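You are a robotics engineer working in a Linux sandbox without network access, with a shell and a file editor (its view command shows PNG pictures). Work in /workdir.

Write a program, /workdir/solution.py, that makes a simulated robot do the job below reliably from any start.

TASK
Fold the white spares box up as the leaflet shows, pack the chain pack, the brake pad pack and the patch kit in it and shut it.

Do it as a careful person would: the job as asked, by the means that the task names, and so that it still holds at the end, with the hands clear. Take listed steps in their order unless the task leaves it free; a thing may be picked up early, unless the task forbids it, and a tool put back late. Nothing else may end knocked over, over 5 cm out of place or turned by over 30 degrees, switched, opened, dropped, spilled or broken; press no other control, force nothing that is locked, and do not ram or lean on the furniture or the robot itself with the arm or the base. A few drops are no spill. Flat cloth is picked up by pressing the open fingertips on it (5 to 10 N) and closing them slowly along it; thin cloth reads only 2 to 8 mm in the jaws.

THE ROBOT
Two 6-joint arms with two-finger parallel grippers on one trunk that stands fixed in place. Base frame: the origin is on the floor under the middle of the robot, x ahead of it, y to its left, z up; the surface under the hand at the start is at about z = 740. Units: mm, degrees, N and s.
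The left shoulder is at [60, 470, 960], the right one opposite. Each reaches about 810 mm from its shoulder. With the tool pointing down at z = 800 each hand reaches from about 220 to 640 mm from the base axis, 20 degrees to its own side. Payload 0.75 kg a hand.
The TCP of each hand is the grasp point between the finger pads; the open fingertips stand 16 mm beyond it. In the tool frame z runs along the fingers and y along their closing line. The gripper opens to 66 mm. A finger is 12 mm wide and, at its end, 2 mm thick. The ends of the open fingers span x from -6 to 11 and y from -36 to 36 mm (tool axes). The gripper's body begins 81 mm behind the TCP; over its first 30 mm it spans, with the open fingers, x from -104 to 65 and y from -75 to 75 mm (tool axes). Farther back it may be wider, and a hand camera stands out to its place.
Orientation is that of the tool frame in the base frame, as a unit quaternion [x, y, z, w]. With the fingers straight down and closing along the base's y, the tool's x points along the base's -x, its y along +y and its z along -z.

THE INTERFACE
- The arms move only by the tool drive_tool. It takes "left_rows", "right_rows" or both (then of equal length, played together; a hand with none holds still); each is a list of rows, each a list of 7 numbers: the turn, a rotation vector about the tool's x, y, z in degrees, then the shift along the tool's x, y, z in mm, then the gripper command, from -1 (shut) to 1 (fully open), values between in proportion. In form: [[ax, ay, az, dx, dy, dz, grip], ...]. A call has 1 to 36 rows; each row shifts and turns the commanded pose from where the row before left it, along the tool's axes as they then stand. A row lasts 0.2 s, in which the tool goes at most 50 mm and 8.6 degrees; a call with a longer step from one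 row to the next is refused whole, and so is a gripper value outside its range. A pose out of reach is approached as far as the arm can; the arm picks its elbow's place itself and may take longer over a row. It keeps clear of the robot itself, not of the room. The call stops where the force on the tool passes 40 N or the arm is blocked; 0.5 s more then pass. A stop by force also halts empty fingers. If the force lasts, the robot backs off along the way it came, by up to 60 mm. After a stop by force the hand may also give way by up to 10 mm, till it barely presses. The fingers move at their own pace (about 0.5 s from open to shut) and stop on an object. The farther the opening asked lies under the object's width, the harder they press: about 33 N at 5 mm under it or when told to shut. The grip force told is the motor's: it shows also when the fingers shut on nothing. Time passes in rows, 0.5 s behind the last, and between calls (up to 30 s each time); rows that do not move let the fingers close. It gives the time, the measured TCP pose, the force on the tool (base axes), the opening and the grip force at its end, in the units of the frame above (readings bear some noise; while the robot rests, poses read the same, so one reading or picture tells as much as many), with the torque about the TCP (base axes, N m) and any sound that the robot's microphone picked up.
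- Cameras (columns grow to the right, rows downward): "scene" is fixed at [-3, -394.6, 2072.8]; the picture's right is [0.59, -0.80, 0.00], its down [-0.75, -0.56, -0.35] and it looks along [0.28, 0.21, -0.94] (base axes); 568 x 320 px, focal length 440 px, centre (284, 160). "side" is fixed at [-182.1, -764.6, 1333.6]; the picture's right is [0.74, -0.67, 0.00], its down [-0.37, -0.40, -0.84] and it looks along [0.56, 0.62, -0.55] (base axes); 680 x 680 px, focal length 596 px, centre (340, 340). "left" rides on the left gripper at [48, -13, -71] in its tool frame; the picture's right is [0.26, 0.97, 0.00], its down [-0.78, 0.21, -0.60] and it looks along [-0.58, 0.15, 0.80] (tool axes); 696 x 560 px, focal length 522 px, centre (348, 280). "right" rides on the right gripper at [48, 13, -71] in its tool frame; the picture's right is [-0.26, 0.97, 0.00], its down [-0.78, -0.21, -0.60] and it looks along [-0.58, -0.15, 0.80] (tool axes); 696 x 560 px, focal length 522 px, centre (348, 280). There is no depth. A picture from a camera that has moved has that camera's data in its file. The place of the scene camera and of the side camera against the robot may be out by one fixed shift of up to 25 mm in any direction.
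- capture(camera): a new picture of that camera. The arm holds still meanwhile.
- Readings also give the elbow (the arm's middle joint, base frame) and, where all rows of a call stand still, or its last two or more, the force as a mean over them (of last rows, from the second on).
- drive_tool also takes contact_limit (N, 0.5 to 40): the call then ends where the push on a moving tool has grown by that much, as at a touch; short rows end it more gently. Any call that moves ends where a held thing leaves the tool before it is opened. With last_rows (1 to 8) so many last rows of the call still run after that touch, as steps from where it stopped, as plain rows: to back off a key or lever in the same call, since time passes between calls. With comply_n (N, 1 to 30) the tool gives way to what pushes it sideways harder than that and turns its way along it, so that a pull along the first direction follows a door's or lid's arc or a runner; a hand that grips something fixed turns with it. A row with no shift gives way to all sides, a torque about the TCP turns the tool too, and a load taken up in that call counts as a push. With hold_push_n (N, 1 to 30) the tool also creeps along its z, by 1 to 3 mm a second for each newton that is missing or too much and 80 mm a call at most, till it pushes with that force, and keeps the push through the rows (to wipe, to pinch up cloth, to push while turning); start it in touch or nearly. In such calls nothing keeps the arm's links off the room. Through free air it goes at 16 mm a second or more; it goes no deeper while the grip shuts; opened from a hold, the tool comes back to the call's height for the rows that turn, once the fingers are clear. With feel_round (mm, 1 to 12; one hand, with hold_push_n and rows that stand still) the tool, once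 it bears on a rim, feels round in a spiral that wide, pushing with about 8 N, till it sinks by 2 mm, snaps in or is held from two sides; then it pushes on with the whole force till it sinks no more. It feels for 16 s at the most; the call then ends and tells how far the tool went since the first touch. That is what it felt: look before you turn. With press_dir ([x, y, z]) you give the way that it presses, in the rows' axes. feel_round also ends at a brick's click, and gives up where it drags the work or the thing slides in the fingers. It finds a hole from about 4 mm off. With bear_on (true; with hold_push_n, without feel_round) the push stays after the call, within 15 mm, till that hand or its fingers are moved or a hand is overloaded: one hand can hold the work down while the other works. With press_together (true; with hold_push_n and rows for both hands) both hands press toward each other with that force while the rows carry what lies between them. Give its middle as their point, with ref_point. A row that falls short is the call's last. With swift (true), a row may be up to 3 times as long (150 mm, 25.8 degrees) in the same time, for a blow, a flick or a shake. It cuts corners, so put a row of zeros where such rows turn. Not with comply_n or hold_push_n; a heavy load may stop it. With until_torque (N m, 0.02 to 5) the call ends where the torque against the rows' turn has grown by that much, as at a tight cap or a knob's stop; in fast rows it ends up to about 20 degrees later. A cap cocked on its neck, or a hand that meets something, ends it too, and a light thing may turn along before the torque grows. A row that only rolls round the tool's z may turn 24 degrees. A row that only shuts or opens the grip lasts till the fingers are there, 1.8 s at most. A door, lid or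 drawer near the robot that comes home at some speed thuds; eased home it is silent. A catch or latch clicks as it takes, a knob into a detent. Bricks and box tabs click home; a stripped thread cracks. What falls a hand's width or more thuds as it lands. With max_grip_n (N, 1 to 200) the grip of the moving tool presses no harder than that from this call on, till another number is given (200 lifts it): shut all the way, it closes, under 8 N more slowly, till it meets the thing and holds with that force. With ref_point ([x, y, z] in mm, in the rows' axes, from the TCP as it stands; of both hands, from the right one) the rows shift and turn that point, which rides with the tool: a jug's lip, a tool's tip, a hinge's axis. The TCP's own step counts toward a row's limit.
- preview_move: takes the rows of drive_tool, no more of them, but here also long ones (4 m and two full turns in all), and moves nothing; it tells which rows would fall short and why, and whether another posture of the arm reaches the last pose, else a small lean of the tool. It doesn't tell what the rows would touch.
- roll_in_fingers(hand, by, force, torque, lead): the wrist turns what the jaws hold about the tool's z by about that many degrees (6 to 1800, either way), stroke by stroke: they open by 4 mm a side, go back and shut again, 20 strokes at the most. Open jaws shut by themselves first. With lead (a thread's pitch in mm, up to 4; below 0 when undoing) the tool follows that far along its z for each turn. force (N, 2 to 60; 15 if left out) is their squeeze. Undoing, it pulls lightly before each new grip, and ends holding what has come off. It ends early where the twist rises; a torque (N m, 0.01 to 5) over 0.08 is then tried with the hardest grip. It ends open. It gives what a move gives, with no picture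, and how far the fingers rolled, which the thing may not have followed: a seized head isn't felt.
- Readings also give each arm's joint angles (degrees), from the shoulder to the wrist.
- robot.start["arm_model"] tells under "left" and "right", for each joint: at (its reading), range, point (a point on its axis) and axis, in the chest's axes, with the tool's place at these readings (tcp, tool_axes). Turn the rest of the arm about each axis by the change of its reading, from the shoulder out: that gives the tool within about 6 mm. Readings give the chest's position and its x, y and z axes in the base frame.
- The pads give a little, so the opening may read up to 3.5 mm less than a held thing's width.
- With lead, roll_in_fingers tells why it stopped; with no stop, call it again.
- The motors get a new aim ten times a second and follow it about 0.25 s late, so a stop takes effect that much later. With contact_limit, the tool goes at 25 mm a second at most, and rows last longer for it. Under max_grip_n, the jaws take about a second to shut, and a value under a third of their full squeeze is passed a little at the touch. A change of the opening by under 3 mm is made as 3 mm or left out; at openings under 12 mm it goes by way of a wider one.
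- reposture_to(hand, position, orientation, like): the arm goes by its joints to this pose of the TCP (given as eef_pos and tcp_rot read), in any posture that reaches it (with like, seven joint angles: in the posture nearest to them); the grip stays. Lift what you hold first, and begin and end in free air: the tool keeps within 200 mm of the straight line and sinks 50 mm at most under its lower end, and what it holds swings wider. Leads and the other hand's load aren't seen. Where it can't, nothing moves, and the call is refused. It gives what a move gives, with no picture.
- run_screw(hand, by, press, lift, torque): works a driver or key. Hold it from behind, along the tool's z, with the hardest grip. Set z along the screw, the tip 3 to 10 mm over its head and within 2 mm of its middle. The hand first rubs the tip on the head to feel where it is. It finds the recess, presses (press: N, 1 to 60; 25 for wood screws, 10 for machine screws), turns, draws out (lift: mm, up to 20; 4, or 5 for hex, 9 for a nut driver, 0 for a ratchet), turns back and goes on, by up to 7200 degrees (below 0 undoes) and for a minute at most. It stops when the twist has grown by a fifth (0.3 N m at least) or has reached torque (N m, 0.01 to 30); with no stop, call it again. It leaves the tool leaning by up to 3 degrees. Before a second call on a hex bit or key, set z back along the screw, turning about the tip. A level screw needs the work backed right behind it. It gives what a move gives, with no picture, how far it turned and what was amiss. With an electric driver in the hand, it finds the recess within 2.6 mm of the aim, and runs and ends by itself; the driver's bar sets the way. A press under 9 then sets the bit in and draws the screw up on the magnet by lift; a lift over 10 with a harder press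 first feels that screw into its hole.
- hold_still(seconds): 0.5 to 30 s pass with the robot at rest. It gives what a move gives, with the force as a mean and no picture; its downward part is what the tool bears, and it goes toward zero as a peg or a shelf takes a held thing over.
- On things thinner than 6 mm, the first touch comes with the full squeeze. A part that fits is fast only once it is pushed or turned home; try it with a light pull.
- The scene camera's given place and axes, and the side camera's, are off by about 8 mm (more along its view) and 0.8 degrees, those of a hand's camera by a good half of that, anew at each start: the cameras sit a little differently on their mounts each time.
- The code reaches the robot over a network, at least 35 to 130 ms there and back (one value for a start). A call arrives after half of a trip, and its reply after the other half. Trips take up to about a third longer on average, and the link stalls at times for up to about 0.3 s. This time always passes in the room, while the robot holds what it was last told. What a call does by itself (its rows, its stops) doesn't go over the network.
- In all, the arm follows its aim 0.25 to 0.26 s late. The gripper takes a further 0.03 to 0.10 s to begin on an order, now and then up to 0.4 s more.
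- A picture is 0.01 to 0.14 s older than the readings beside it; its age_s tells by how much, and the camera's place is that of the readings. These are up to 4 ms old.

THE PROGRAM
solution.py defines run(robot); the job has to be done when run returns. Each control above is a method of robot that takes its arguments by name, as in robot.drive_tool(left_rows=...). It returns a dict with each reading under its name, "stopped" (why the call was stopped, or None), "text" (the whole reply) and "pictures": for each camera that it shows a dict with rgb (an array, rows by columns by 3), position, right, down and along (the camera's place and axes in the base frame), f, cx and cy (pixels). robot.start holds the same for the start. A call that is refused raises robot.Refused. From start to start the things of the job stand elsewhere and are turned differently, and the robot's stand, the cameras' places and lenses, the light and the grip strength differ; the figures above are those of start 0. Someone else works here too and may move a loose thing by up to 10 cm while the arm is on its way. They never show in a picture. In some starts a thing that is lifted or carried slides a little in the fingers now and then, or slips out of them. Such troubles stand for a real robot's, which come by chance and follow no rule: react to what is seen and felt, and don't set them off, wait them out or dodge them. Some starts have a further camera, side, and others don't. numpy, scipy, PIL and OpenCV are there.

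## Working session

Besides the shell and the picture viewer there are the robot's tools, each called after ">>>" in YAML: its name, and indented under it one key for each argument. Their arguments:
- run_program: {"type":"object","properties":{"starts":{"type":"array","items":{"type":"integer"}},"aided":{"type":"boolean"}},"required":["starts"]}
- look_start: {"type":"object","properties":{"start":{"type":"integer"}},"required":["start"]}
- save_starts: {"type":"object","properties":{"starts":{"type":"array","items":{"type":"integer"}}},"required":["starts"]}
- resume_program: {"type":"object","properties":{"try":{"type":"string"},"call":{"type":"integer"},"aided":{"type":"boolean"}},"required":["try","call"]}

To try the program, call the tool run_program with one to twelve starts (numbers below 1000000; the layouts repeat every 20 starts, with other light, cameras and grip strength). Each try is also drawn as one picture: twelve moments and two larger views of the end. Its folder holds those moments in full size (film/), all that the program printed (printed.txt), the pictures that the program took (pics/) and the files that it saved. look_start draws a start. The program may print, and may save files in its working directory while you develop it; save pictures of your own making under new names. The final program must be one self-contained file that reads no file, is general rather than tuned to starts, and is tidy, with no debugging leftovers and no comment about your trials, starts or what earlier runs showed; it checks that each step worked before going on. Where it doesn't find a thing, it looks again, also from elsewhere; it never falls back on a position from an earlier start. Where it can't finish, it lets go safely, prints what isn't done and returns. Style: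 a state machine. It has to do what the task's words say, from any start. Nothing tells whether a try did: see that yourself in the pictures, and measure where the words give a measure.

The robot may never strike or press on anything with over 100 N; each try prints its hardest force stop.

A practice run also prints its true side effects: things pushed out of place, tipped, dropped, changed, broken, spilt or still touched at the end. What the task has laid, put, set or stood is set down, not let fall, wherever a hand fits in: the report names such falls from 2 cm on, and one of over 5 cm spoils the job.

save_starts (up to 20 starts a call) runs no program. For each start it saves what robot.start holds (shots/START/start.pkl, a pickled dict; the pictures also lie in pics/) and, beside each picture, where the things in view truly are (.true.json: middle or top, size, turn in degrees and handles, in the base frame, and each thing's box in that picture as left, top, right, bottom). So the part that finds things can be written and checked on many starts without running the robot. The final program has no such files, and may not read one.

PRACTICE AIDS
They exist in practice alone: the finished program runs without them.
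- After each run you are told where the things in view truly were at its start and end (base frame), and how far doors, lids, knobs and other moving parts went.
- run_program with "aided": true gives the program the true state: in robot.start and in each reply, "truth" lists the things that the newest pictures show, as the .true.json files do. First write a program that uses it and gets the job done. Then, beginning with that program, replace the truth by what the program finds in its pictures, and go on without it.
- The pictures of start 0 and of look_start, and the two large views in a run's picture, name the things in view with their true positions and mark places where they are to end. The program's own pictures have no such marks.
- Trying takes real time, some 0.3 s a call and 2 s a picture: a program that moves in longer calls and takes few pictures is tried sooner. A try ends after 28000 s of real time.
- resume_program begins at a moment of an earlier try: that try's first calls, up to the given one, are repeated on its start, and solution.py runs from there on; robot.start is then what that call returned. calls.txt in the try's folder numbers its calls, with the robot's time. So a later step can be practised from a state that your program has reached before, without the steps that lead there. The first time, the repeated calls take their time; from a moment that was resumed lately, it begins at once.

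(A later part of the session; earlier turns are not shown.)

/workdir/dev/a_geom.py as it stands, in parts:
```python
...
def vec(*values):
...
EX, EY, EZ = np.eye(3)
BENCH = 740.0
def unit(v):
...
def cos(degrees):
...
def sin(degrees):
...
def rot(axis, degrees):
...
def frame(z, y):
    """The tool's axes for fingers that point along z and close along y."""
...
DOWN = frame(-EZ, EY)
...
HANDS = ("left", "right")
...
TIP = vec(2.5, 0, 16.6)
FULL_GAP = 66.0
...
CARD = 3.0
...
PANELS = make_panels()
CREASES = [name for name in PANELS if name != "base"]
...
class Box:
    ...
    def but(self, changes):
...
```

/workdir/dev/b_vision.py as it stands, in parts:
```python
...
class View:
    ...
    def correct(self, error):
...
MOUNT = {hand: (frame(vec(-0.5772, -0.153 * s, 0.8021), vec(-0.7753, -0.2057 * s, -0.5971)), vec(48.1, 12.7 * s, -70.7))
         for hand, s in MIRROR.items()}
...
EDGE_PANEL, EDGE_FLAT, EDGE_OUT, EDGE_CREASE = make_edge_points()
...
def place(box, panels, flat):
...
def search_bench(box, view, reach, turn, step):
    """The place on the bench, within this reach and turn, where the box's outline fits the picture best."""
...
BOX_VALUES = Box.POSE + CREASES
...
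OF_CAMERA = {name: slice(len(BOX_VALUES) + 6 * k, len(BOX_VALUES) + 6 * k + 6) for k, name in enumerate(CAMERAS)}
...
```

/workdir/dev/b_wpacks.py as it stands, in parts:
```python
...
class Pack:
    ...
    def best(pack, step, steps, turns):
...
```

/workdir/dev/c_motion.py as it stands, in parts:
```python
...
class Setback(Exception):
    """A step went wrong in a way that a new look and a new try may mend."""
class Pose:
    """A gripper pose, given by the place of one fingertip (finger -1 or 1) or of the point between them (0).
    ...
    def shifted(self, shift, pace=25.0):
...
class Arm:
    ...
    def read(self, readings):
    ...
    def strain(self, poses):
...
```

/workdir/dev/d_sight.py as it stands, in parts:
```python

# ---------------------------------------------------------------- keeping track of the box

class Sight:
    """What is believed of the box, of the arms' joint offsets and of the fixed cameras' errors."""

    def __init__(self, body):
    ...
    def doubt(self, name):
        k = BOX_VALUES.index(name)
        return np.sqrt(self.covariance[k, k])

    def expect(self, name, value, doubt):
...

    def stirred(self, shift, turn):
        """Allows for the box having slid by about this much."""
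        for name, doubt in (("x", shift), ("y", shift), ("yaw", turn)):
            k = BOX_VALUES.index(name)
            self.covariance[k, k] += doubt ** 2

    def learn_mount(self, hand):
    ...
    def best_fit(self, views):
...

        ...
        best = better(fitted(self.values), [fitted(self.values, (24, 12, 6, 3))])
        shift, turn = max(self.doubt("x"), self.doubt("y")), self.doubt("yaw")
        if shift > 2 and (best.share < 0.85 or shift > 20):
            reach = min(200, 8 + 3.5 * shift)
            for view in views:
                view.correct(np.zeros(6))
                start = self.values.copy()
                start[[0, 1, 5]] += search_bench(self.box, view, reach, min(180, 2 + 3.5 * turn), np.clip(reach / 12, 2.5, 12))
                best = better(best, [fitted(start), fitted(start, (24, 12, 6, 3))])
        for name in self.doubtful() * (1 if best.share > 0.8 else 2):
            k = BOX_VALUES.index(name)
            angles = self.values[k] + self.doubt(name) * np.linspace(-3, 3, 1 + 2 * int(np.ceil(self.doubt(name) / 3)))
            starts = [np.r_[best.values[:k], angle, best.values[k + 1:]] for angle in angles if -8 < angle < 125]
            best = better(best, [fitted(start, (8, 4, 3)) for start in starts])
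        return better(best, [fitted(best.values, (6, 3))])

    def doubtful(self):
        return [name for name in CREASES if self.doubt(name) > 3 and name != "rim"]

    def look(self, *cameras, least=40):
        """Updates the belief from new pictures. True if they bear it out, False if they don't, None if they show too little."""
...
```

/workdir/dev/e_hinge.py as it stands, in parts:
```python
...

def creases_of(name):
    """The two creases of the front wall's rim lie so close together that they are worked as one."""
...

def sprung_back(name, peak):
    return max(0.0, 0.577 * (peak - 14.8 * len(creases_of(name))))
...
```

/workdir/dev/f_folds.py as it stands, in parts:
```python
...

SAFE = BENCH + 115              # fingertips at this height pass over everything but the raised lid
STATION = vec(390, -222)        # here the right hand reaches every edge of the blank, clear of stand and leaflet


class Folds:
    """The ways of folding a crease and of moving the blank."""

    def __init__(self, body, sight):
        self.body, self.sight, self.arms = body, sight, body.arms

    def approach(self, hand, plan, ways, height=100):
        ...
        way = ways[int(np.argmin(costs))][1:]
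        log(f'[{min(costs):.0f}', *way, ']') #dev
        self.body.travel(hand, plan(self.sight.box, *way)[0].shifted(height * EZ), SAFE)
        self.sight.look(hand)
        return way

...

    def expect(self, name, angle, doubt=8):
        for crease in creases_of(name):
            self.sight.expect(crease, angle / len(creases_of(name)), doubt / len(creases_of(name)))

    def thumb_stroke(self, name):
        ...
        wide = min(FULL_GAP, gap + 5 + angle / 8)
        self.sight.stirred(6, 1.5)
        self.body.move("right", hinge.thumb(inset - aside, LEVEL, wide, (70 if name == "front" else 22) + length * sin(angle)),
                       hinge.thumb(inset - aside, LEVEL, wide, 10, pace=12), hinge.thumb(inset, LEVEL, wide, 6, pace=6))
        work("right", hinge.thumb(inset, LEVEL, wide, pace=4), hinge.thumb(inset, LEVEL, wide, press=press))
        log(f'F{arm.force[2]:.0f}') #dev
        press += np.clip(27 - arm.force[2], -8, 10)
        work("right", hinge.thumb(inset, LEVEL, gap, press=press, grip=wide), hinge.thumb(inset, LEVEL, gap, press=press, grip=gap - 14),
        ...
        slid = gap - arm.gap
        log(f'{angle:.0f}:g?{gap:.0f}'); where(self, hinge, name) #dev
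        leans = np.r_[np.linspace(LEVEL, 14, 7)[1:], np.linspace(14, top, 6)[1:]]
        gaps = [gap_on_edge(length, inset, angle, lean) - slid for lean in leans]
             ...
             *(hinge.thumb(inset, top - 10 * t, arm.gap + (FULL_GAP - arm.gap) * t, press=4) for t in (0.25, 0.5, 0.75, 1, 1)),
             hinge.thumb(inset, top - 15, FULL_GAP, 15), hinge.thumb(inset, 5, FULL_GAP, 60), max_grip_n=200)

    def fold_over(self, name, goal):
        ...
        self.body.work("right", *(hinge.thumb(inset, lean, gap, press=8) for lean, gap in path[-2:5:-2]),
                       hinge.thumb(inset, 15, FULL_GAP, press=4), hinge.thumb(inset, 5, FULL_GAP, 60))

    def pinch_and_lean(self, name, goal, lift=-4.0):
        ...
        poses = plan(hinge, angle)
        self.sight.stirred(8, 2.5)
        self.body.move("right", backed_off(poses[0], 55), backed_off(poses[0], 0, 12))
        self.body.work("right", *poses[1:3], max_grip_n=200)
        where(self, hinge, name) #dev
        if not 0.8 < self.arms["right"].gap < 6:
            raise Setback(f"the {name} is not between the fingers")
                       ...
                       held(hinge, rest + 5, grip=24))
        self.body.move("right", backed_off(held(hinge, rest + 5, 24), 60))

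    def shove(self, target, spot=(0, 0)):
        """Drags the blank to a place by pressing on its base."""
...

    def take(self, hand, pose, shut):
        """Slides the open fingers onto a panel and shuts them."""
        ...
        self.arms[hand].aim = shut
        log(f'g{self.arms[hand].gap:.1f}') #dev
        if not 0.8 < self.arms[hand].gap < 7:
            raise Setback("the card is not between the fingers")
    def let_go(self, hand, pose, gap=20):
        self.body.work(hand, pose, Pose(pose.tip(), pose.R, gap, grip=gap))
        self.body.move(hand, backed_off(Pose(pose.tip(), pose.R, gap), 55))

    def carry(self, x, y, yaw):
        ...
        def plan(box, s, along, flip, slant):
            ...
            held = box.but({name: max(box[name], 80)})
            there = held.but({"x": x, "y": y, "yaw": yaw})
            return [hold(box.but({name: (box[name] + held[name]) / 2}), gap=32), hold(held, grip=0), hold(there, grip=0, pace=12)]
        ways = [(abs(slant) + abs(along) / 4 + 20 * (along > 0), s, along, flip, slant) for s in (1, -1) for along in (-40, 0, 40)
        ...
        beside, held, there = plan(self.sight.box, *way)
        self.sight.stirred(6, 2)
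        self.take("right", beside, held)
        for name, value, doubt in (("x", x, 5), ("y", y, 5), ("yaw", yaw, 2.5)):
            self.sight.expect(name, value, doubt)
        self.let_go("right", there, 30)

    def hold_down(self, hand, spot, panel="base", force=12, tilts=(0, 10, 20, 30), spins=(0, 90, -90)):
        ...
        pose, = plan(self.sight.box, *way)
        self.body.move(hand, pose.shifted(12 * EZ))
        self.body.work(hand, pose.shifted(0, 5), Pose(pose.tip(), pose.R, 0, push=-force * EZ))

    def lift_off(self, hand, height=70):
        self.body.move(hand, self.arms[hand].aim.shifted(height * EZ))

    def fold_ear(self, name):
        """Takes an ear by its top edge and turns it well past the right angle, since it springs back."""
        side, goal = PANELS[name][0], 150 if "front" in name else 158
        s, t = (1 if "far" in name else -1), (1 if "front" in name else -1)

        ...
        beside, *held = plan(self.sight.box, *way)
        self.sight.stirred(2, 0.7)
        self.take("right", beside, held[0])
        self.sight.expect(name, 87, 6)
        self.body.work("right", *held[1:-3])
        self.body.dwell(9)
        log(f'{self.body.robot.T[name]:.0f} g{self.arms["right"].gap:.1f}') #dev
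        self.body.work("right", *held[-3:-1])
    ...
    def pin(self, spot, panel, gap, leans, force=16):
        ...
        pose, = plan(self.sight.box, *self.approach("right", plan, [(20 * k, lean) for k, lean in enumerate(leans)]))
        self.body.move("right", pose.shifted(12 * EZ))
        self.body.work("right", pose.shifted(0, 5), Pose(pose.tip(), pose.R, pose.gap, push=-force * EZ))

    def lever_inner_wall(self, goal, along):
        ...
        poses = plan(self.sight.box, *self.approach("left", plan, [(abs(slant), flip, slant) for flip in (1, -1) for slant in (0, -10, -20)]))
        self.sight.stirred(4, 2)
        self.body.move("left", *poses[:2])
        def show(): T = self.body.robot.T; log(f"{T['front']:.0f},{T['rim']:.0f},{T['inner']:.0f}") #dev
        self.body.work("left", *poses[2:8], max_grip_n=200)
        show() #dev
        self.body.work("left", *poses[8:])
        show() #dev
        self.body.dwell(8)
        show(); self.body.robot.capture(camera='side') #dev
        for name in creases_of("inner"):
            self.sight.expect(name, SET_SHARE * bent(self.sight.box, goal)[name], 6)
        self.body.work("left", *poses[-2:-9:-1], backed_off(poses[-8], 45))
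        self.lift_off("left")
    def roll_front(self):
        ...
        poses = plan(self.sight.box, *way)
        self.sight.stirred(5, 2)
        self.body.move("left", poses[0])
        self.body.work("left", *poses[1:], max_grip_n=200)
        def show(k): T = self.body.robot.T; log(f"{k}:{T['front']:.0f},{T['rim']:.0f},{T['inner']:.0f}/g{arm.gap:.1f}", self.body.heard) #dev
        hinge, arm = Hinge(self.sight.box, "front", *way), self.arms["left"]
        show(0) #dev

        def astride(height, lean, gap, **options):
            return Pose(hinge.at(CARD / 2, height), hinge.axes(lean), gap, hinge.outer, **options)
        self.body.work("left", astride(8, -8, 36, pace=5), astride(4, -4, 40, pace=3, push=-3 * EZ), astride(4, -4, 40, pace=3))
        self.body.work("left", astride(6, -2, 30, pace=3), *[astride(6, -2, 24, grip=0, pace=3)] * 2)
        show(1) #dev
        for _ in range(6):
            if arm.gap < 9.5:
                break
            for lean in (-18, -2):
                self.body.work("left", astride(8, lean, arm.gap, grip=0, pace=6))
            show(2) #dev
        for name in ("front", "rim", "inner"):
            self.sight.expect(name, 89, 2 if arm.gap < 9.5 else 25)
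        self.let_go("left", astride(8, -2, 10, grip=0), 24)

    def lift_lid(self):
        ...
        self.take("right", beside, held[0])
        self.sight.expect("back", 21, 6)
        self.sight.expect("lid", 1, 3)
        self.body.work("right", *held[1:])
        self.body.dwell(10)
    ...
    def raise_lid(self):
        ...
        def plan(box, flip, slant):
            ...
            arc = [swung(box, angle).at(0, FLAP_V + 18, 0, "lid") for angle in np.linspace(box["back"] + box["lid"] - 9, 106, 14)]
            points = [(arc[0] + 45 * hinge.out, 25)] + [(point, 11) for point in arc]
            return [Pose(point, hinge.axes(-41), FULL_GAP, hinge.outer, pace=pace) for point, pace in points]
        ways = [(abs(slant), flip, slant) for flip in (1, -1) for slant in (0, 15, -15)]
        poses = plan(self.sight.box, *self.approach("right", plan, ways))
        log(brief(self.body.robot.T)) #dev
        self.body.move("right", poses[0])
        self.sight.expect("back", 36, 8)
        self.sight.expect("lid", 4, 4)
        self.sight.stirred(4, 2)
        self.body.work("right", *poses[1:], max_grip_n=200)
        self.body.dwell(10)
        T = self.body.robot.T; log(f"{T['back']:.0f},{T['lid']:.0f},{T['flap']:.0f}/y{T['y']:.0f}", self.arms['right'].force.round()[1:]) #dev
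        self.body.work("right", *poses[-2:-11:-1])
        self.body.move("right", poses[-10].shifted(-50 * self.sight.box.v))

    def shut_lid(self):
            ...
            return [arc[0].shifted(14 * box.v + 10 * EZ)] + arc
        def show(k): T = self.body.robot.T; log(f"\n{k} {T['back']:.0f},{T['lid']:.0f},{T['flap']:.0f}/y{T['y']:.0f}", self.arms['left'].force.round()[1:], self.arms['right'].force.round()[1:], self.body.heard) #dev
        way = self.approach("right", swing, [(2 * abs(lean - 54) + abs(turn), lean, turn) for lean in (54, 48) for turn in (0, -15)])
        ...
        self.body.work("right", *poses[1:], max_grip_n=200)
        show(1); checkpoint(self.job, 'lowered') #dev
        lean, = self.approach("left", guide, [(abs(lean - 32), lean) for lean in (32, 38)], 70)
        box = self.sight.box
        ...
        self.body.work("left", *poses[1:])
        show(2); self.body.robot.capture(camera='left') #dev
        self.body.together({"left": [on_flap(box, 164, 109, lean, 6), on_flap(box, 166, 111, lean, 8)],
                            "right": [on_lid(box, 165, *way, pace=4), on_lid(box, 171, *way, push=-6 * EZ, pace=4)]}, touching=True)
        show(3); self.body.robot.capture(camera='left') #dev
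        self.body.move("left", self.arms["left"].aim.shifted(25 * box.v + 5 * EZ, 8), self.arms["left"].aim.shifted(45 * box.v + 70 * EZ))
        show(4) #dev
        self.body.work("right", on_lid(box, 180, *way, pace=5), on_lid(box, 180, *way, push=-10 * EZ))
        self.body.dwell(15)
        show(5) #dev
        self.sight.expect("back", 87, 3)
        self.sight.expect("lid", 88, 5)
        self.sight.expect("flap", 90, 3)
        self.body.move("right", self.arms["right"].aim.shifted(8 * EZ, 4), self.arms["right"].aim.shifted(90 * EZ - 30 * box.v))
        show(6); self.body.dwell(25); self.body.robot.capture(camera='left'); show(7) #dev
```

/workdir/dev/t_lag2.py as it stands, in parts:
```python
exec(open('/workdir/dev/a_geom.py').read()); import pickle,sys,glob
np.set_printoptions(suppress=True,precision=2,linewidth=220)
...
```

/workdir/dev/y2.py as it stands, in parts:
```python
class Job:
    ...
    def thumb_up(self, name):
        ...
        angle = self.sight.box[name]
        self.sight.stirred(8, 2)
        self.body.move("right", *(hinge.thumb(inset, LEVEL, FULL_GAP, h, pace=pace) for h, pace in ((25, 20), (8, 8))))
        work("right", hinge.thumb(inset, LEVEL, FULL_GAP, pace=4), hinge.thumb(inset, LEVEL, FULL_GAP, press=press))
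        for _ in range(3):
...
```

```bash
cd /workdir/dev; python3 - <<'E'
import re
def sub(s,a,b,n=1):
    assert a in s,a
    return s.replace(a,b) if n==0 else s.replace(a,b,n)
# ---- geometry: creases_of / bend move up front
s=open('e_hinge.py').read()
a=s.index('def creases_of'); b=s.index('def sprung_back'); block=s[a:b]; s=s[:a]+s[b:]; open('e_hinge.py','w').write(s)
g=open('a_geom.py').read(); open('a_geom.py','w').write(g+'\n\n'+block.rstrip()+'\n')
# ---- sight
s=open('d_sight.py').read()
s=sub(s,'''        k = BOX_VALUES.index(name)
        return np.sqrt(self.covariance[k, k])
''','''        k = [BOX_VALUES.index(value) for value in creases_of(name)]
        return np.sqrt(self.covariance[np.ix_(k, k)].sum())

    def doubtful(self):
        return [name for name in CREASES if self.doubt(name) > 3 and name != "rim"]

    def headroom(self):
        """A height at which fingertips pass over the box."""
        return max(SAFE, place(self.box, EDGE_PANEL, EDGE_FLAT)[:, 2].max() + 45)
''')
s=sub(s,'''    def doubtful(self):
        return [name for name in CREASES if self.doubt(name) > 3 and name != "rim"]

    def look''','''    def look''')
s=sub(s,'''    def stirred(self, shift, turn):
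        """Allows for the box having slid by about this much."""
        for name, doubt in (("x", shift), ("y", shift), ("yaw", turn)):
            k = BOX_VALUES.index(name)
            self.covariance[k, k] += doubt ** 2
''','''    def loosen(self, name, doubt):
        k = BOX_VALUES.index(name)
        self.covariance[k, k] += doubt ** 2

    def stirred(self, shift, turn):
        """Allows for the box having slid by about this much, and for its bent creases having crept."""
        for name, doubt in (("x", shift), ("y", shift), ("yaw", turn)):
            self.loosen(name, doubt)
        for name in CREASES:
            if abs(self.box[name]) > 3 and self.doubt(name) < 2:
                self.loosen(name, 0.8)
''')
s=sub(s,'''        shift, turn = max(self.doubt("x"), self.doubt("y")), self.doubt("yaw")
        if shift > 2 and (best.share < 0.85 or shift > 20):
            reach = min(200, 8 + 3.5 * shift)
            for view in views:
                view.correct(np.zeros(6))
                start = self.values.copy()
                start[[0, 1, 5]] += search_bench(self.box, view, reach, min(180, 2 + 3.5 * turn), np.clip(reach / 12, 2.5, 12))
''','''        for view in views:
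            own = OF_CAMERA[view.camera]
            astray = np.sqrt(np.diag(view.basis @ self.covariance[own, own] @ view.basis.T))
            shift = np.hypot(max(self.doubt("x"), self.doubt("y")), astray[:3].max() + 3 * astray[3:].max())
            if best.share < 0.85 or best.count < 25 or shift > 20:
                reach, turn = min(200, 6 + 3 * shift), min(180, 2 + 3 * np.hypot(self.doubt("yaw"), astray[5]))
                view.correct(np.zeros(6))
                start = self.values.copy()
                start[[0, 1, 5]] += search_bench(self.box, view, reach, turn, np.clip(reach / 12, 2.5, 12))
''')
s=sub(s,'''# ---------------------------------------------------------------- keeping track of the box
''','''# ---------------------------------------------------------------- keeping track of the box

SAFE = BENCH + 115              # fingertips at this height pass over everything but the raised lid

''')
s+='''

def viewpoint(hand, target, heading, tilt, distance):
    """An open hand whose camera looks at a target along a heading, past the fingertips."""
    turn, place_in_tool = MOUNT[hand]
    R = frame(heading * sin(tilt) - EZ * cos(tilt), np.cross(EZ, heading))
    return Pose(target + R @ (TIP - place_in_tool - distance * turn @ unit((0, -0.2, 1))), R, FULL_GAP)


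class Lookout:
    """Takes the hands' cameras to where they show the box."""

    def __init__(self, body, sight):
        self.body, self.sight, self.arms = body, sight, body.arms
        self.pressing = set()

    def go(self, hand, poses):
        """Goes to the first of these poses that is within easy reach."""
        pose = next((pose for pose in poses if self.arms[hand].strain([pose]) < 40), None)
        if pose is None:
            return False
        aim = self.arms[hand].aim
        if np.linalg.norm(pose.tip() - aim.tip()) > 30 or abs(pose.R - aim.R).max() > 0.15 or aim.grip < FULL_GAP:
            self.body.travel(hand, pose, self.sight.headroom() if hand == "right" else SAFE)
        return True

    def stand_by(self, hand):
        """Takes a hand out of the other's way, to where it watches the box from the front or from behind."""
        middle = np.clip(self.sight.box.origin, (320, -300, BENCH + 20), (430, -100, BENCH + 20))
        if hand == "left":
            self.go(hand, [viewpoint(hand, middle - 60 * EY, -EY, 32, 560)])
        else:
            self.go(hand, [viewpoint(hand, middle, EY, 15, distance) for distance in (430, 400)])

    def survey(self):
        """Finds the blank, and learns from it where the hands and their cameras truly are."""
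        sight = self.sight
        for hand in HANDS:
            self.body.anchor(hand)
        found = sight.look("scene")
        for hand in HANDS:
            if not sight.learn_mount(hand):
                self.stand_by(hand)
                sight.learn_mount(hand)
        for hand in HANDS:
            if not found:
                self.stand_by(hand)
                found = sight.look("scene")
        if not found and not sight.look("right"):
            raise Setback("the blank is not to be seen")
        sight.look("right")
        self.stand_by("right")
        sight.look("right")
        for u, v, spin in ((0, 190, 0), (-40, 200, 70), (0, 200, -60)):
            tip = sight.box.at(u, v, 150)
            if self.go("left", [Pose(tip, leaning("left", tip, tilt, spin), FULL_GAP) for tilt in (22, 32)]):
                sight.look("left")
        self.stand_by("left")
        for u, v, spin in ((20, 60, 90), (20, -120, -80), (-40, 0, 0)):
            tip = sight.box.at(u, v, 170)
            if self.go("right", [Pose(tip, rot(EZ, spin) @ DOWN, FULL_GAP), Pose(tip, leaning("right", tip, 25), FULL_GAP)]):
                sight.look("right")

    def inspect(self):
        """Looks, from further sides if need be, until the box's place and the angles of its creases are known."""
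        sight, misses = self.sight, 0
        if "left" not in self.pressing:
            self.stand_by("left")
        for heading in (None, 45, 135, 90, 0, 180):
            if heading is not None:
                panel = (sight.doubtful() + ["base"])[0] if not misses else "base"
                target = sight.box.at(*PANELS[panel][3].mean(0), 0, panel)
                distance = 300 + 50 * (panel == "base") + max(0, sight.headroom() - target[2] - 130)
                if not self.go("right", [viewpoint("right", target, rot(EZ, heading) @ EX, tilt, distance) for tilt in (12, 0, 25)]):
                    continue
            seen = sight.look(*HANDS, *["scene"] * (misses > 0))
            if seen and not sight.doubtful():
                return
            misses = 0 if seen else misses + 1
            if misses:
                sight.stirred(12 * misses ** 2, 3 * misses ** 2)
            for name in CREASES if misses == 2 else ():
                if sight.box[name] > 3 and name != "rim":
                    sight.loosen(name, 8)
        if misses:
            raise Setback("the box is not to be made out")
        for name in sight.doubtful():
            sight.expect(name, sight.box[name], 2)
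'''
open('d_sight.py','w').write(s)
# ---- folds
s=open('f_folds.py').read()
s=sub(s,'''SAFE = BENCH + 115              # fingertips at this height pass over everything but the raised lid
STATION = vec(390, -222)        # here the right hand reaches every edge of the blank, clear of stand and leaflet


''','')
s=sub(s,'''    def __init__(self, body, sight):
        self.body, self.sight, self.arms = body, sight, body.arms
''','''    def __init__(self, lookout):
        self.lookout, self.body, self.sight, self.arms = lookout, lookout.body, lookout.sight, lookout.arms
''')
s=sub(s,'''        log(f'[{min(costs):.0f}', *way, ']') #dev
        self.body.travel(hand, plan(self.sight.box, *way)[0].shifted(height * EZ), SAFE)
        self.sight.look(hand)
''','''        self.cost = f'[{min(costs):.0f} ' + ' '.join(map(str, way)) + ']' #dev
        first = plan(self.sight.box, *way)[0]
        self.body.travel(hand, Pose(first.tip() + height * EZ, first.R, FULL_GAP), self.sight.headroom() if hand == "right" else SAFE)
        if self.sight.look(hand, least=10) is False:
            raise Setback("the box is not where it was")
''')
s=sub(s,'''    def expect(self, name, angle, doubt=8):
        for crease in creases_of(name):
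            self.sight.expect(crease, angle / len(creases_of(name)), doubt / len(creases_of(name)))
''','''    def expect(self, name, angle, doubt=10):
        """Takes this as the likely bend of a crease."""
        self.sight.expect(name, angle - bend(self.sight.box, name) + self.sight.box[name], doubt)
        if name == "inner":
            self.sight.loosen("rim", 3)
''')
s=sub(s,'''        self.sight.stirred(6, 1.5)
        self.body.move("right", hinge.thumb(inset - aside''','''        self.sight.stirred(8, 2)
        self.sight.loosen(name, 12)
        self.body.move("right", hinge.thumb(inset - aside''')
s=sub(s,'''        log(f'F{arm.force[2]:.0f}') #dev
''','')
s=sub(s,'''        log(f'{angle:.0f}:g?{gap:.0f}'); where(self, hinge, name) #dev
''','''        log(f's{slid:.0f}F{arm.force[2]:.0f}') #dev
''')
s=sub(s,'''hinge.thumb(inset, top - 15, FULL_GAP, 15), hinge.thumb(inset, 5, FULL_GAP, 60), max_grip_n=200)''','''hinge.thumb(inset, top - 15, FULL_GAP, 15), hinge.thumb(inset, 5, FULL_GAP, 60), hinge.thumb(inset, 5, FULL_GAP, 150),
             max_grip_n=200)''')
s=sub(s,'''hinge.thumb(inset, 15, FULL_GAP, press=4), hinge.thumb(inset, 5, FULL_GAP, 60))''','''hinge.thumb(inset, 15, FULL_GAP, press=4), hinge.thumb(inset, 5, FULL_GAP, 60), hinge.thumb(inset, 5, FULL_GAP, 150))''')
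s=sub(s,'''        self.sight.stirred(6, 1.5)
        self.expect(name, max(angle, SET_SHARE * (peak - 10)))''','''        self.sight.stirred(8, 2.5)
        self.expect(name, max(angle, SET_SHARE * (peak - 10)), 14)''')
s=sub(s,'''        self.sight.stirred(8, 2.5)
        self.body.move("right", backed_off(poses[0], 55)''','''        self.sight.stirred(10, 3)
        self.sight.loosen(name, 10)
        self.body.move("right", backed_off(poses[0], 55)''')
s=sub(s,'''        where(self, hinge, name) #dev
        if not 0.8 <''','''        if not 0.8 <''')
s=sub(s,'''        self.body.move("right", backed_off(held(hinge, rest + 5, 24), 60))''','''        self.withdraw("right", held(hinge, rest + 5, 24))''')
a=s.index('    def shove('); b=s.index('    def take(')
s=s[:a]+'''    def shove(self, panel, target):
        """Drags the middle of a flat panel to a place by pressing on it."""
        def plan(box, tilt, spin):
            start = middle_of(box, panel)
            R, shift = leaning("right", start, tilt, spin), np.r_[target[:2] - start[:2], 0]
            return [Pose(start, R, 0), Pose(start, R, 0, push=-12 * EZ),
                    Pose(start + shift, R, 0, push=6 * unit(shift) - 12 * EZ, pace=12), Pose(start + shift, R, 0, push=-3 * EZ)]
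        poses = plan(self.sight.box, *self.approach("right", plan, [(tilt + abs(spin) / 10, tilt, spin) for tilt in (0, 15, 28)
                                                                     for spin in (0, 90, -90)]))
        self.body.move("right", poses[0].shifted(10 * EZ))
        shift = poses[-1].tip() - poses[0].tip()
        for name, step in zip("xy", shift):
            self.sight.expect(name, self.sight.box[name] + 0.8 * step, 4 + 0.3 * np.linalg.norm(shift))
        self.sight.stirred(0, 2 + 0.08 * np.linalg.norm(shift))
        self.body.work("right", poses[0].shifted(0, 5), *poses[1:])
        self.lift_off("right")

'''+s[b:]
s=sub(s,'''        self.body.move(hand, backed_off(Pose(pose.tip(), pose.R, gap), 55))
''','''        self.withdraw(hand, Pose(pose.tip(), pose.R, gap))

    def withdraw(self, hand, pose):
        clear = backed_off(pose, 55)
        self.body.move(hand, clear, Pose(clear.tip() + 60 * EZ, clear.R, FULL_GAP))
''')
s=sub(s,'''            there = held.but({"x": x, "y": y, "yaw": yaw})
''','''            beyond = np.clip(0.12 * (vec(x, y) - box.origin[:2]), -5, 5)
            there = held.but({"x": x + beyond[0], "y": y + beyond[1], "yaw": yaw})
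''')
s=sub(s,'''        for name, value, doubt in (("x", x, 5), ("y", y, 5), ("yaw", yaw, 2.5)):''','''        self.sight.loosen("far side" if way[0] > 0 else "near side", 2)
        for name, value, doubt in (("x", x, 8), ("y", y, 8), ("yaw", yaw, 4)):''')
s=sub(s,'''        self.body.move(hand, pose.shifted(12 * EZ))
        self.body.work(hand, pose.shifted(0, 5), Pose(pose.tip(), pose.R, 0, push=-force * EZ))

    def lift_off(self, hand, height=70):
        self.body.move(hand, self.arms[hand].aim.shifted(height * EZ))

    def fold_ear(self, name):
        """Takes an ear by its top edge and turns it well past the right angle, since it springs back."""
        side, goal = PANELS[name][0], 150 if "front" in name else 158
''','''        self.press(hand, pose, force)

    def press(self, hand, pose, force):
        self.body.move(hand, pose.shifted(70 * EZ), pose.shifted(12 * EZ))
        self.sight.stirred(3, 1)
        self.body.work(hand, pose.shifted(0, 5), Pose(pose.tip(), pose.R, pose.gap, push=-force * EZ))
        self.lookout.pressing.add(hand)

    def lift_off(self, hand):
        aim = self.arms[hand].aim
        self.lookout.pressing.discard(hand)
        self.body.move(hand, aim.shifted(8 * EZ, 6), aim.shifted(70 * EZ), Pose(aim.tip() + 130 * EZ, aim.R, FULL_GAP))

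    def fold_ear(self, name, goal):
        """Takes an ear by its top edge and turns it well past the right angle, since it springs back."""
        side = PANELS[name][0]
''')
s=sub(s,'''        self.sight.stirred(2, 0.7)
        self.take("right", beside, held[0])
        self.sight.expect(name, 87, 6)
''','''        self.sight.stirred(6, 2)
        self.sight.loosen(side, 2)
        self.sight.loosen(name, 8)
        self.take("right", beside, held[0])
        self.sight.expect(name, 80, 16)
''')
s=sub(s,'''        self.body.move("right", pose.shifted(12 * EZ))
        self.body.work("right", pose.shifted(0, 5), Pose(pose.tip(), pose.R, pose.gap, push=-force * EZ))
''','''        self.press("right", pose, force)
''')
s=sub(s,'''        self.sight.stirred(4, 2)
        self.body.move("left", *poses[:2])
        def show(): T = self.body.robot.T; log(f"{T['front']:.0f},{T['rim']:.0f},{T['inner']:.0f}") #dev
        self.body.work("left", *poses[2:8], max_grip_n=200)
        show() #dev
        self.body.work("left", *poses[8:])
        show() #dev
        self.body.dwell(8)
        show(); self.body.robot.capture(camera='side') #dev
        for name in creases_of("inner"):
            self.sight.expect(name, SET_SHARE * bent(self.sight.box, goal)[name], 6)
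''','''        self.sight.stirred(5, 2)
        self.sight.loosen("inner", 15)
        self.body.move("left", *poses[:2])
        self.body.work("left", *poses[2:], max_grip_n=200)
        self.body.dwell(8)
        T = self.body.robot.T; log(f"{T['front']:.0f},{T['rim']:.0f},{T['inner']:.0f}") #dev
        self.sight.expect("rim", goal / 2, 10)
        self.sight.expect("inner", 15, 16)
        self.sight.loosen("front", 2.5)
''')
s=sub(s,'''        self.sight.stirred(5, 2)
        self.body.move("left", poses[0])
        self.body.work("left", *poses[1:], max_grip_n=200)
''','''        self.sight.stirred(6, 2.5)
        self.body.move("left", poses[0])
        for name, angle in (("front", 55), ("inner", 50)):
            self.sight.expect(name, angle, 18)
        self.body.work("left", *poses[1:], max_grip_n=200)
''')
s=sub(s,'''        for name in ("front", "rim", "inner"):
            self.sight.expect(name, 89, 2 if arm.gap < 9.5 else 25)
        self.let_go''','''        if arm.gap < 9.5:
            for name in ("front", "rim", "inner", "far side", "near side", "far front ear", "near front ear"):
                self.sight.expect(name, 89.6, 2.5 if name in ("rim", "inner") else 1)
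            self.sight.loosen("front", 6)
        self.let_go''')
s=sub(s,'''            points = [(arc[0] + 45 * hinge.out, 25)] + [(point, 11) for point in arc]
            return [Pose(point, hinge.axes(-41), FULL_GAP, hinge.outer, pace=pace) for point, pace in points]
''','''            poses = [Pose(point, hinge.axes(-41), FULL_GAP, hinge.outer, pace=11) for point in arc]
            return [backed_off(poses[0], 55)] + poses
''')
s=sub(s,'''        log(brief(self.body.robot.T)) #dev
        self.body.move("right", poses[0])
        self.sight.expect("back", 36, 8)
        self.sight.expect("lid", 4, 4)
''','''        self.body.move("right", poses[0])
        self.sight.expect("back", 35, 10)
        self.sight.expect("lid", 3, 6)
        self.sight.loosen("flap", 4)
        for name in ("far back ear", "near back ear"):
            self.sight.expect(name, max(89.5, self.sight.box[name]), 2)
''')
s=sub(s,'''        self.body.move("right", poses[-10].shifted(-50 * self.sight.box.v))''','''        self.withdraw("right", poses[-10])''')
s=sub(s,'''        self.sight.expect("back", 21, 6)
        self.sight.expect("lid", 1, 3)
''','''        self.sight.expect("back", 18, 8)
        self.sight.expect("lid", 1, 3)
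        self.sight.loosen("flap", 3)
''')
s=sub(s,'''        show(1); checkpoint(self.job, 'lowered') #dev
''','''        show(1) #dev
''')
s=sub(s,'''        show(2); self.body.robot.capture(camera='left') #dev''','''        show(2) #dev''')
s=sub(s,'''        show(3); self.body.robot.capture(camera='left') #dev''','''        show(3) #dev''')
s=sub(s,'''        show(4) #dev
        self.body.work("right", on_lid(box, 180, *way, pace=5), on_lid(box, 180, *way, push=-10 * EZ))
        self.body.dwell(15)
        show(5) #dev
        self.sight.expect("back", 87, 3)
        self.sight.expect("lid", 88, 5)
        self.sight.expect("flap", 90, 3)
        self.body.move("right", self.arms["right"].aim.shifted(8 * EZ, 4), self.arms["right"].aim.shifted(90 * EZ - 30 * box.v))
        show(6); self.body.dwell(25); self.body.robot.capture(camera='left'); show(7) #dev
''','''        self.body.work("right", on_lid(box, 180, *way, pace=5), on_lid(box, 180, *way, push=-3 * EZ))
        self.body.dwell(15)
        self.sight.expect("y", box["y"] - 12, 8)
        self.sight.stirred(3, 2)
        self.sight.expect("back", 87.5, 2)
        self.sight.expect("lid", 88, 8)
        self.sight.expect("flap", 88, 2.5)
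        self.lift_off("right")
''')
s=s.replace('log(f"\\n{k} {T[','log(f"{k}:{T[').replace("self.arms['left'].force.round()[1:], self.arms['right'].force.round()[1:], self.body.heard) #dev","self.arms['left'].force.round()[1:]) #dev")
s=s.replace('''        log(f'g{self.arms[hand].gap:.1f}') #dev\n''','').replace(''', self.body.heard) #dev''',''') #dev''')
s=s.replace('''        log(f'{self.body.robot.T[name]:.0f} g{self.arms["right"].gap:.1f}') #dev''','''        log(f'{self.body.robot.T[name]:.0f}') #dev''')
open('f_folds.py','w').write(s)
g=open('a_geom.py').read(); open('a_geom.py','w').write(g+'''

def middle_of(box, panel):
    outline = PANELS[panel][3]
    return box.at(*(outline.min(0) + outline.max(0)) / 2, CARD, panel)
''')
s=open('d_sight.py').read(); s=sub(s,"sight.box.at(*PANELS[panel][3].mean(0), 0, panel)","middle_of(sight.box, panel)"); open('d_sight.py','w').write(s)
E
grep -n "roll_front" -A48 f_folds.py | sed -n 17,50p; grep -h -E "front|lever|rolled|^\[" ../runs/056_start0/printed.txt | cut -c1-260 | head -14
```

```text
267-        ways = [(abs(slant), -20, 1, slant) for slant in (0, -10, -20)]
268-        way = self.approach("left", plan, ways)
269-        poses = plan(self.sight.box, *way)
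270-        self.sight.stirred(6, 2.5)
271-        self.body.move("left", poses[0])
272-        for name, angle in (("front", 55), ("inner", 50)):
273-            self.sight.expect(name, angle, 18)
274-        self.body.work("left", *poses[1:], max_grip_n=200)
275-        def show(k): T = self.body.robot.T; log(f"{k}:{T['front']:.0f},{T['rim']:.0f},{T['inner']:.0f}/g{arm.gap:.1f}") #dev
276-        hinge, arm = Hinge(self.sight.box, "front", *way), self.arms["left"]
277-        show(0) #dev
278-
279-        def astride(height, lean, gap, **options):
280-            return Pose(hinge.at(CARD / 2, height), hinge.axes(lean), gap, hinge.outer, **options)
281-        self.body.work("left", astride(8, -8, 36, pace=5), astride(4, -4, 40, pace=3, push=-3 * EZ), astride(4, -4, 40, pace=3))
282-        self.body.work("left", astride(6, -2, 30, pace=3), *[astride(6, -2, 24, grip=0, pace=3)] * 2)
283-        show(1) #dev
284-        for _ in range(6):
285-            if arm.gap < 9.5:
286-                break
287-            for lean in (-18, -2):
288-                self.body.work("left", astride(8, lean, arm.gap, grip=0, pace=6))
289-            show(2) #dev
290-        if arm.gap < 9.5:
291-            for name in ("front", "rim", "inner", "far side", "near side", "far front ear", "near front ear"):
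292-                self.sight.expect(name, 89.6, 2.5 if name in ("rim", "inner") else 1)
293-            self.sight.loosen("front", 6)
294-        self.let_go("left", astride(8, -2, 10, grip=0), 24)
295-
296-    def lift_lid(self):
297-        """Takes the flap by its faces and lifts the lid off the bench, far enough for it to stay clear."""
298-        def plan(box, flip, slant):
299-            def hold(angle, **options):
thumb front -> 15.3 [79 0 1 0 ] F26 -0:g?67 0,78,17/g60/N10/A-3/F28 40,96,16/g51/N5/A-3/F17
thumb front -> 30.5 [79 0 1 0 ] F22 16:g?68 15,73,17/g58/N13/A-5/F28 64,80,17/g46/N12/A-6/F22
== front @233 t=609 x=366 y=-265 yaw=2 front=30 FS=83 NS=83 rim=73 inner=17 FFE=89 FBE=94 NFE=86 NBE=87
carry 345.0 -> x=345 y=-144 yaw=-3 front=30 FS=82 NS=83 rim=73 inner=17 FFE=89 FBE=94 NFE=86 NBE=87 [13 1 0 -1 0 ] g1.8
[20 26 ] <241r NOFIT > [113 -20 1 -10 ] 0:90,98,52/g28.7  1:89,90,72/g23.1  2:89,72,102/g13.6  2:90,84,97/g8.0 heard: click, click
== rolled @257 t=658 x=343 y=-143 yaw=-3 front=90 FS=90 NS=90 rim=84 inner=95 FFE=90 FBE=94 NFE=90 NBE=87
carry 400.0 -> x=388 y=-140 yaw=-15 front=90 FS=90 NS=90 rim=84 inner=95 FFE=90 FBE=94 NFE=90 NBE=87 [10 1 0 -1 0 ] g1.8
carry 400.0 -> x=397 y=-139 yaw=3 front=90 FS=90 NS=90 rim=84 inner=95 FFE=90 FBE=94 NFE=90 NBE=87 FW=94 [14 1 0 1 0 ] <299r NOFIT > g1.8
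carry 345.0 -> x=354 y=-124 yaw=-3 front=90 FS=90 NS=90 rim=84 inner=95 FFE=90 FBE=94 NFE=90 NBE=87 FW=93 NW=95 flap=47 [11 -1 0 -1 0 ] <345r NOFIT > g1.8
== flaps @350 t=917 x=354 y=-125 yaw=-3 front=90 FS=90 NS=90 rim=84 inner=95 FFE=90 FBE=94 NFE=90 NBE=87 FW=93 NW=95 flap=47
x=354 y=-124 yaw=-3 front=90 FS=90 back=23 NS=90 rim=84 inner=95 FFE=90 FBE=94 NFE=90 NBE=88 lid=2 FW=93 NW=95 flap=47 [4 20 0 ] <352l NOFIT > [45 -1 0 ] x=354 y=-124 yaw=-3 front=90 FS=90 back=58 NS=90 rim=84 inner=95 FFE=90 FBE=94 NFE=90 NBE=87 lid=13 FW=93 
== lifted @362 t=950 x=354 y=-124 yaw=-3 front=90 FS=90 back=23 NS=90 rim=84 inner=95 FFE=90 FBE=94 NFE=90 NBE=88 lid=2 FW=93 NW=95 flap=47
[37 55 1 0 ] x=361 y=-109 yaw=-1 front=90 FS=90 back=23 NS=90 rim=84 inner=95 FFE=90 FBE=94 NFE=90 NBE=88 lid=38 FW=93 NW=95 flap=47 
 x=361 y=-109 yaw=-1 front=90 FS=90 back=63 NS=90 rim=84 inner=95 FFE=90 FBE=94 NFE=90 NBE=88 lid=49 FW=93 NW=95 flap=47
```

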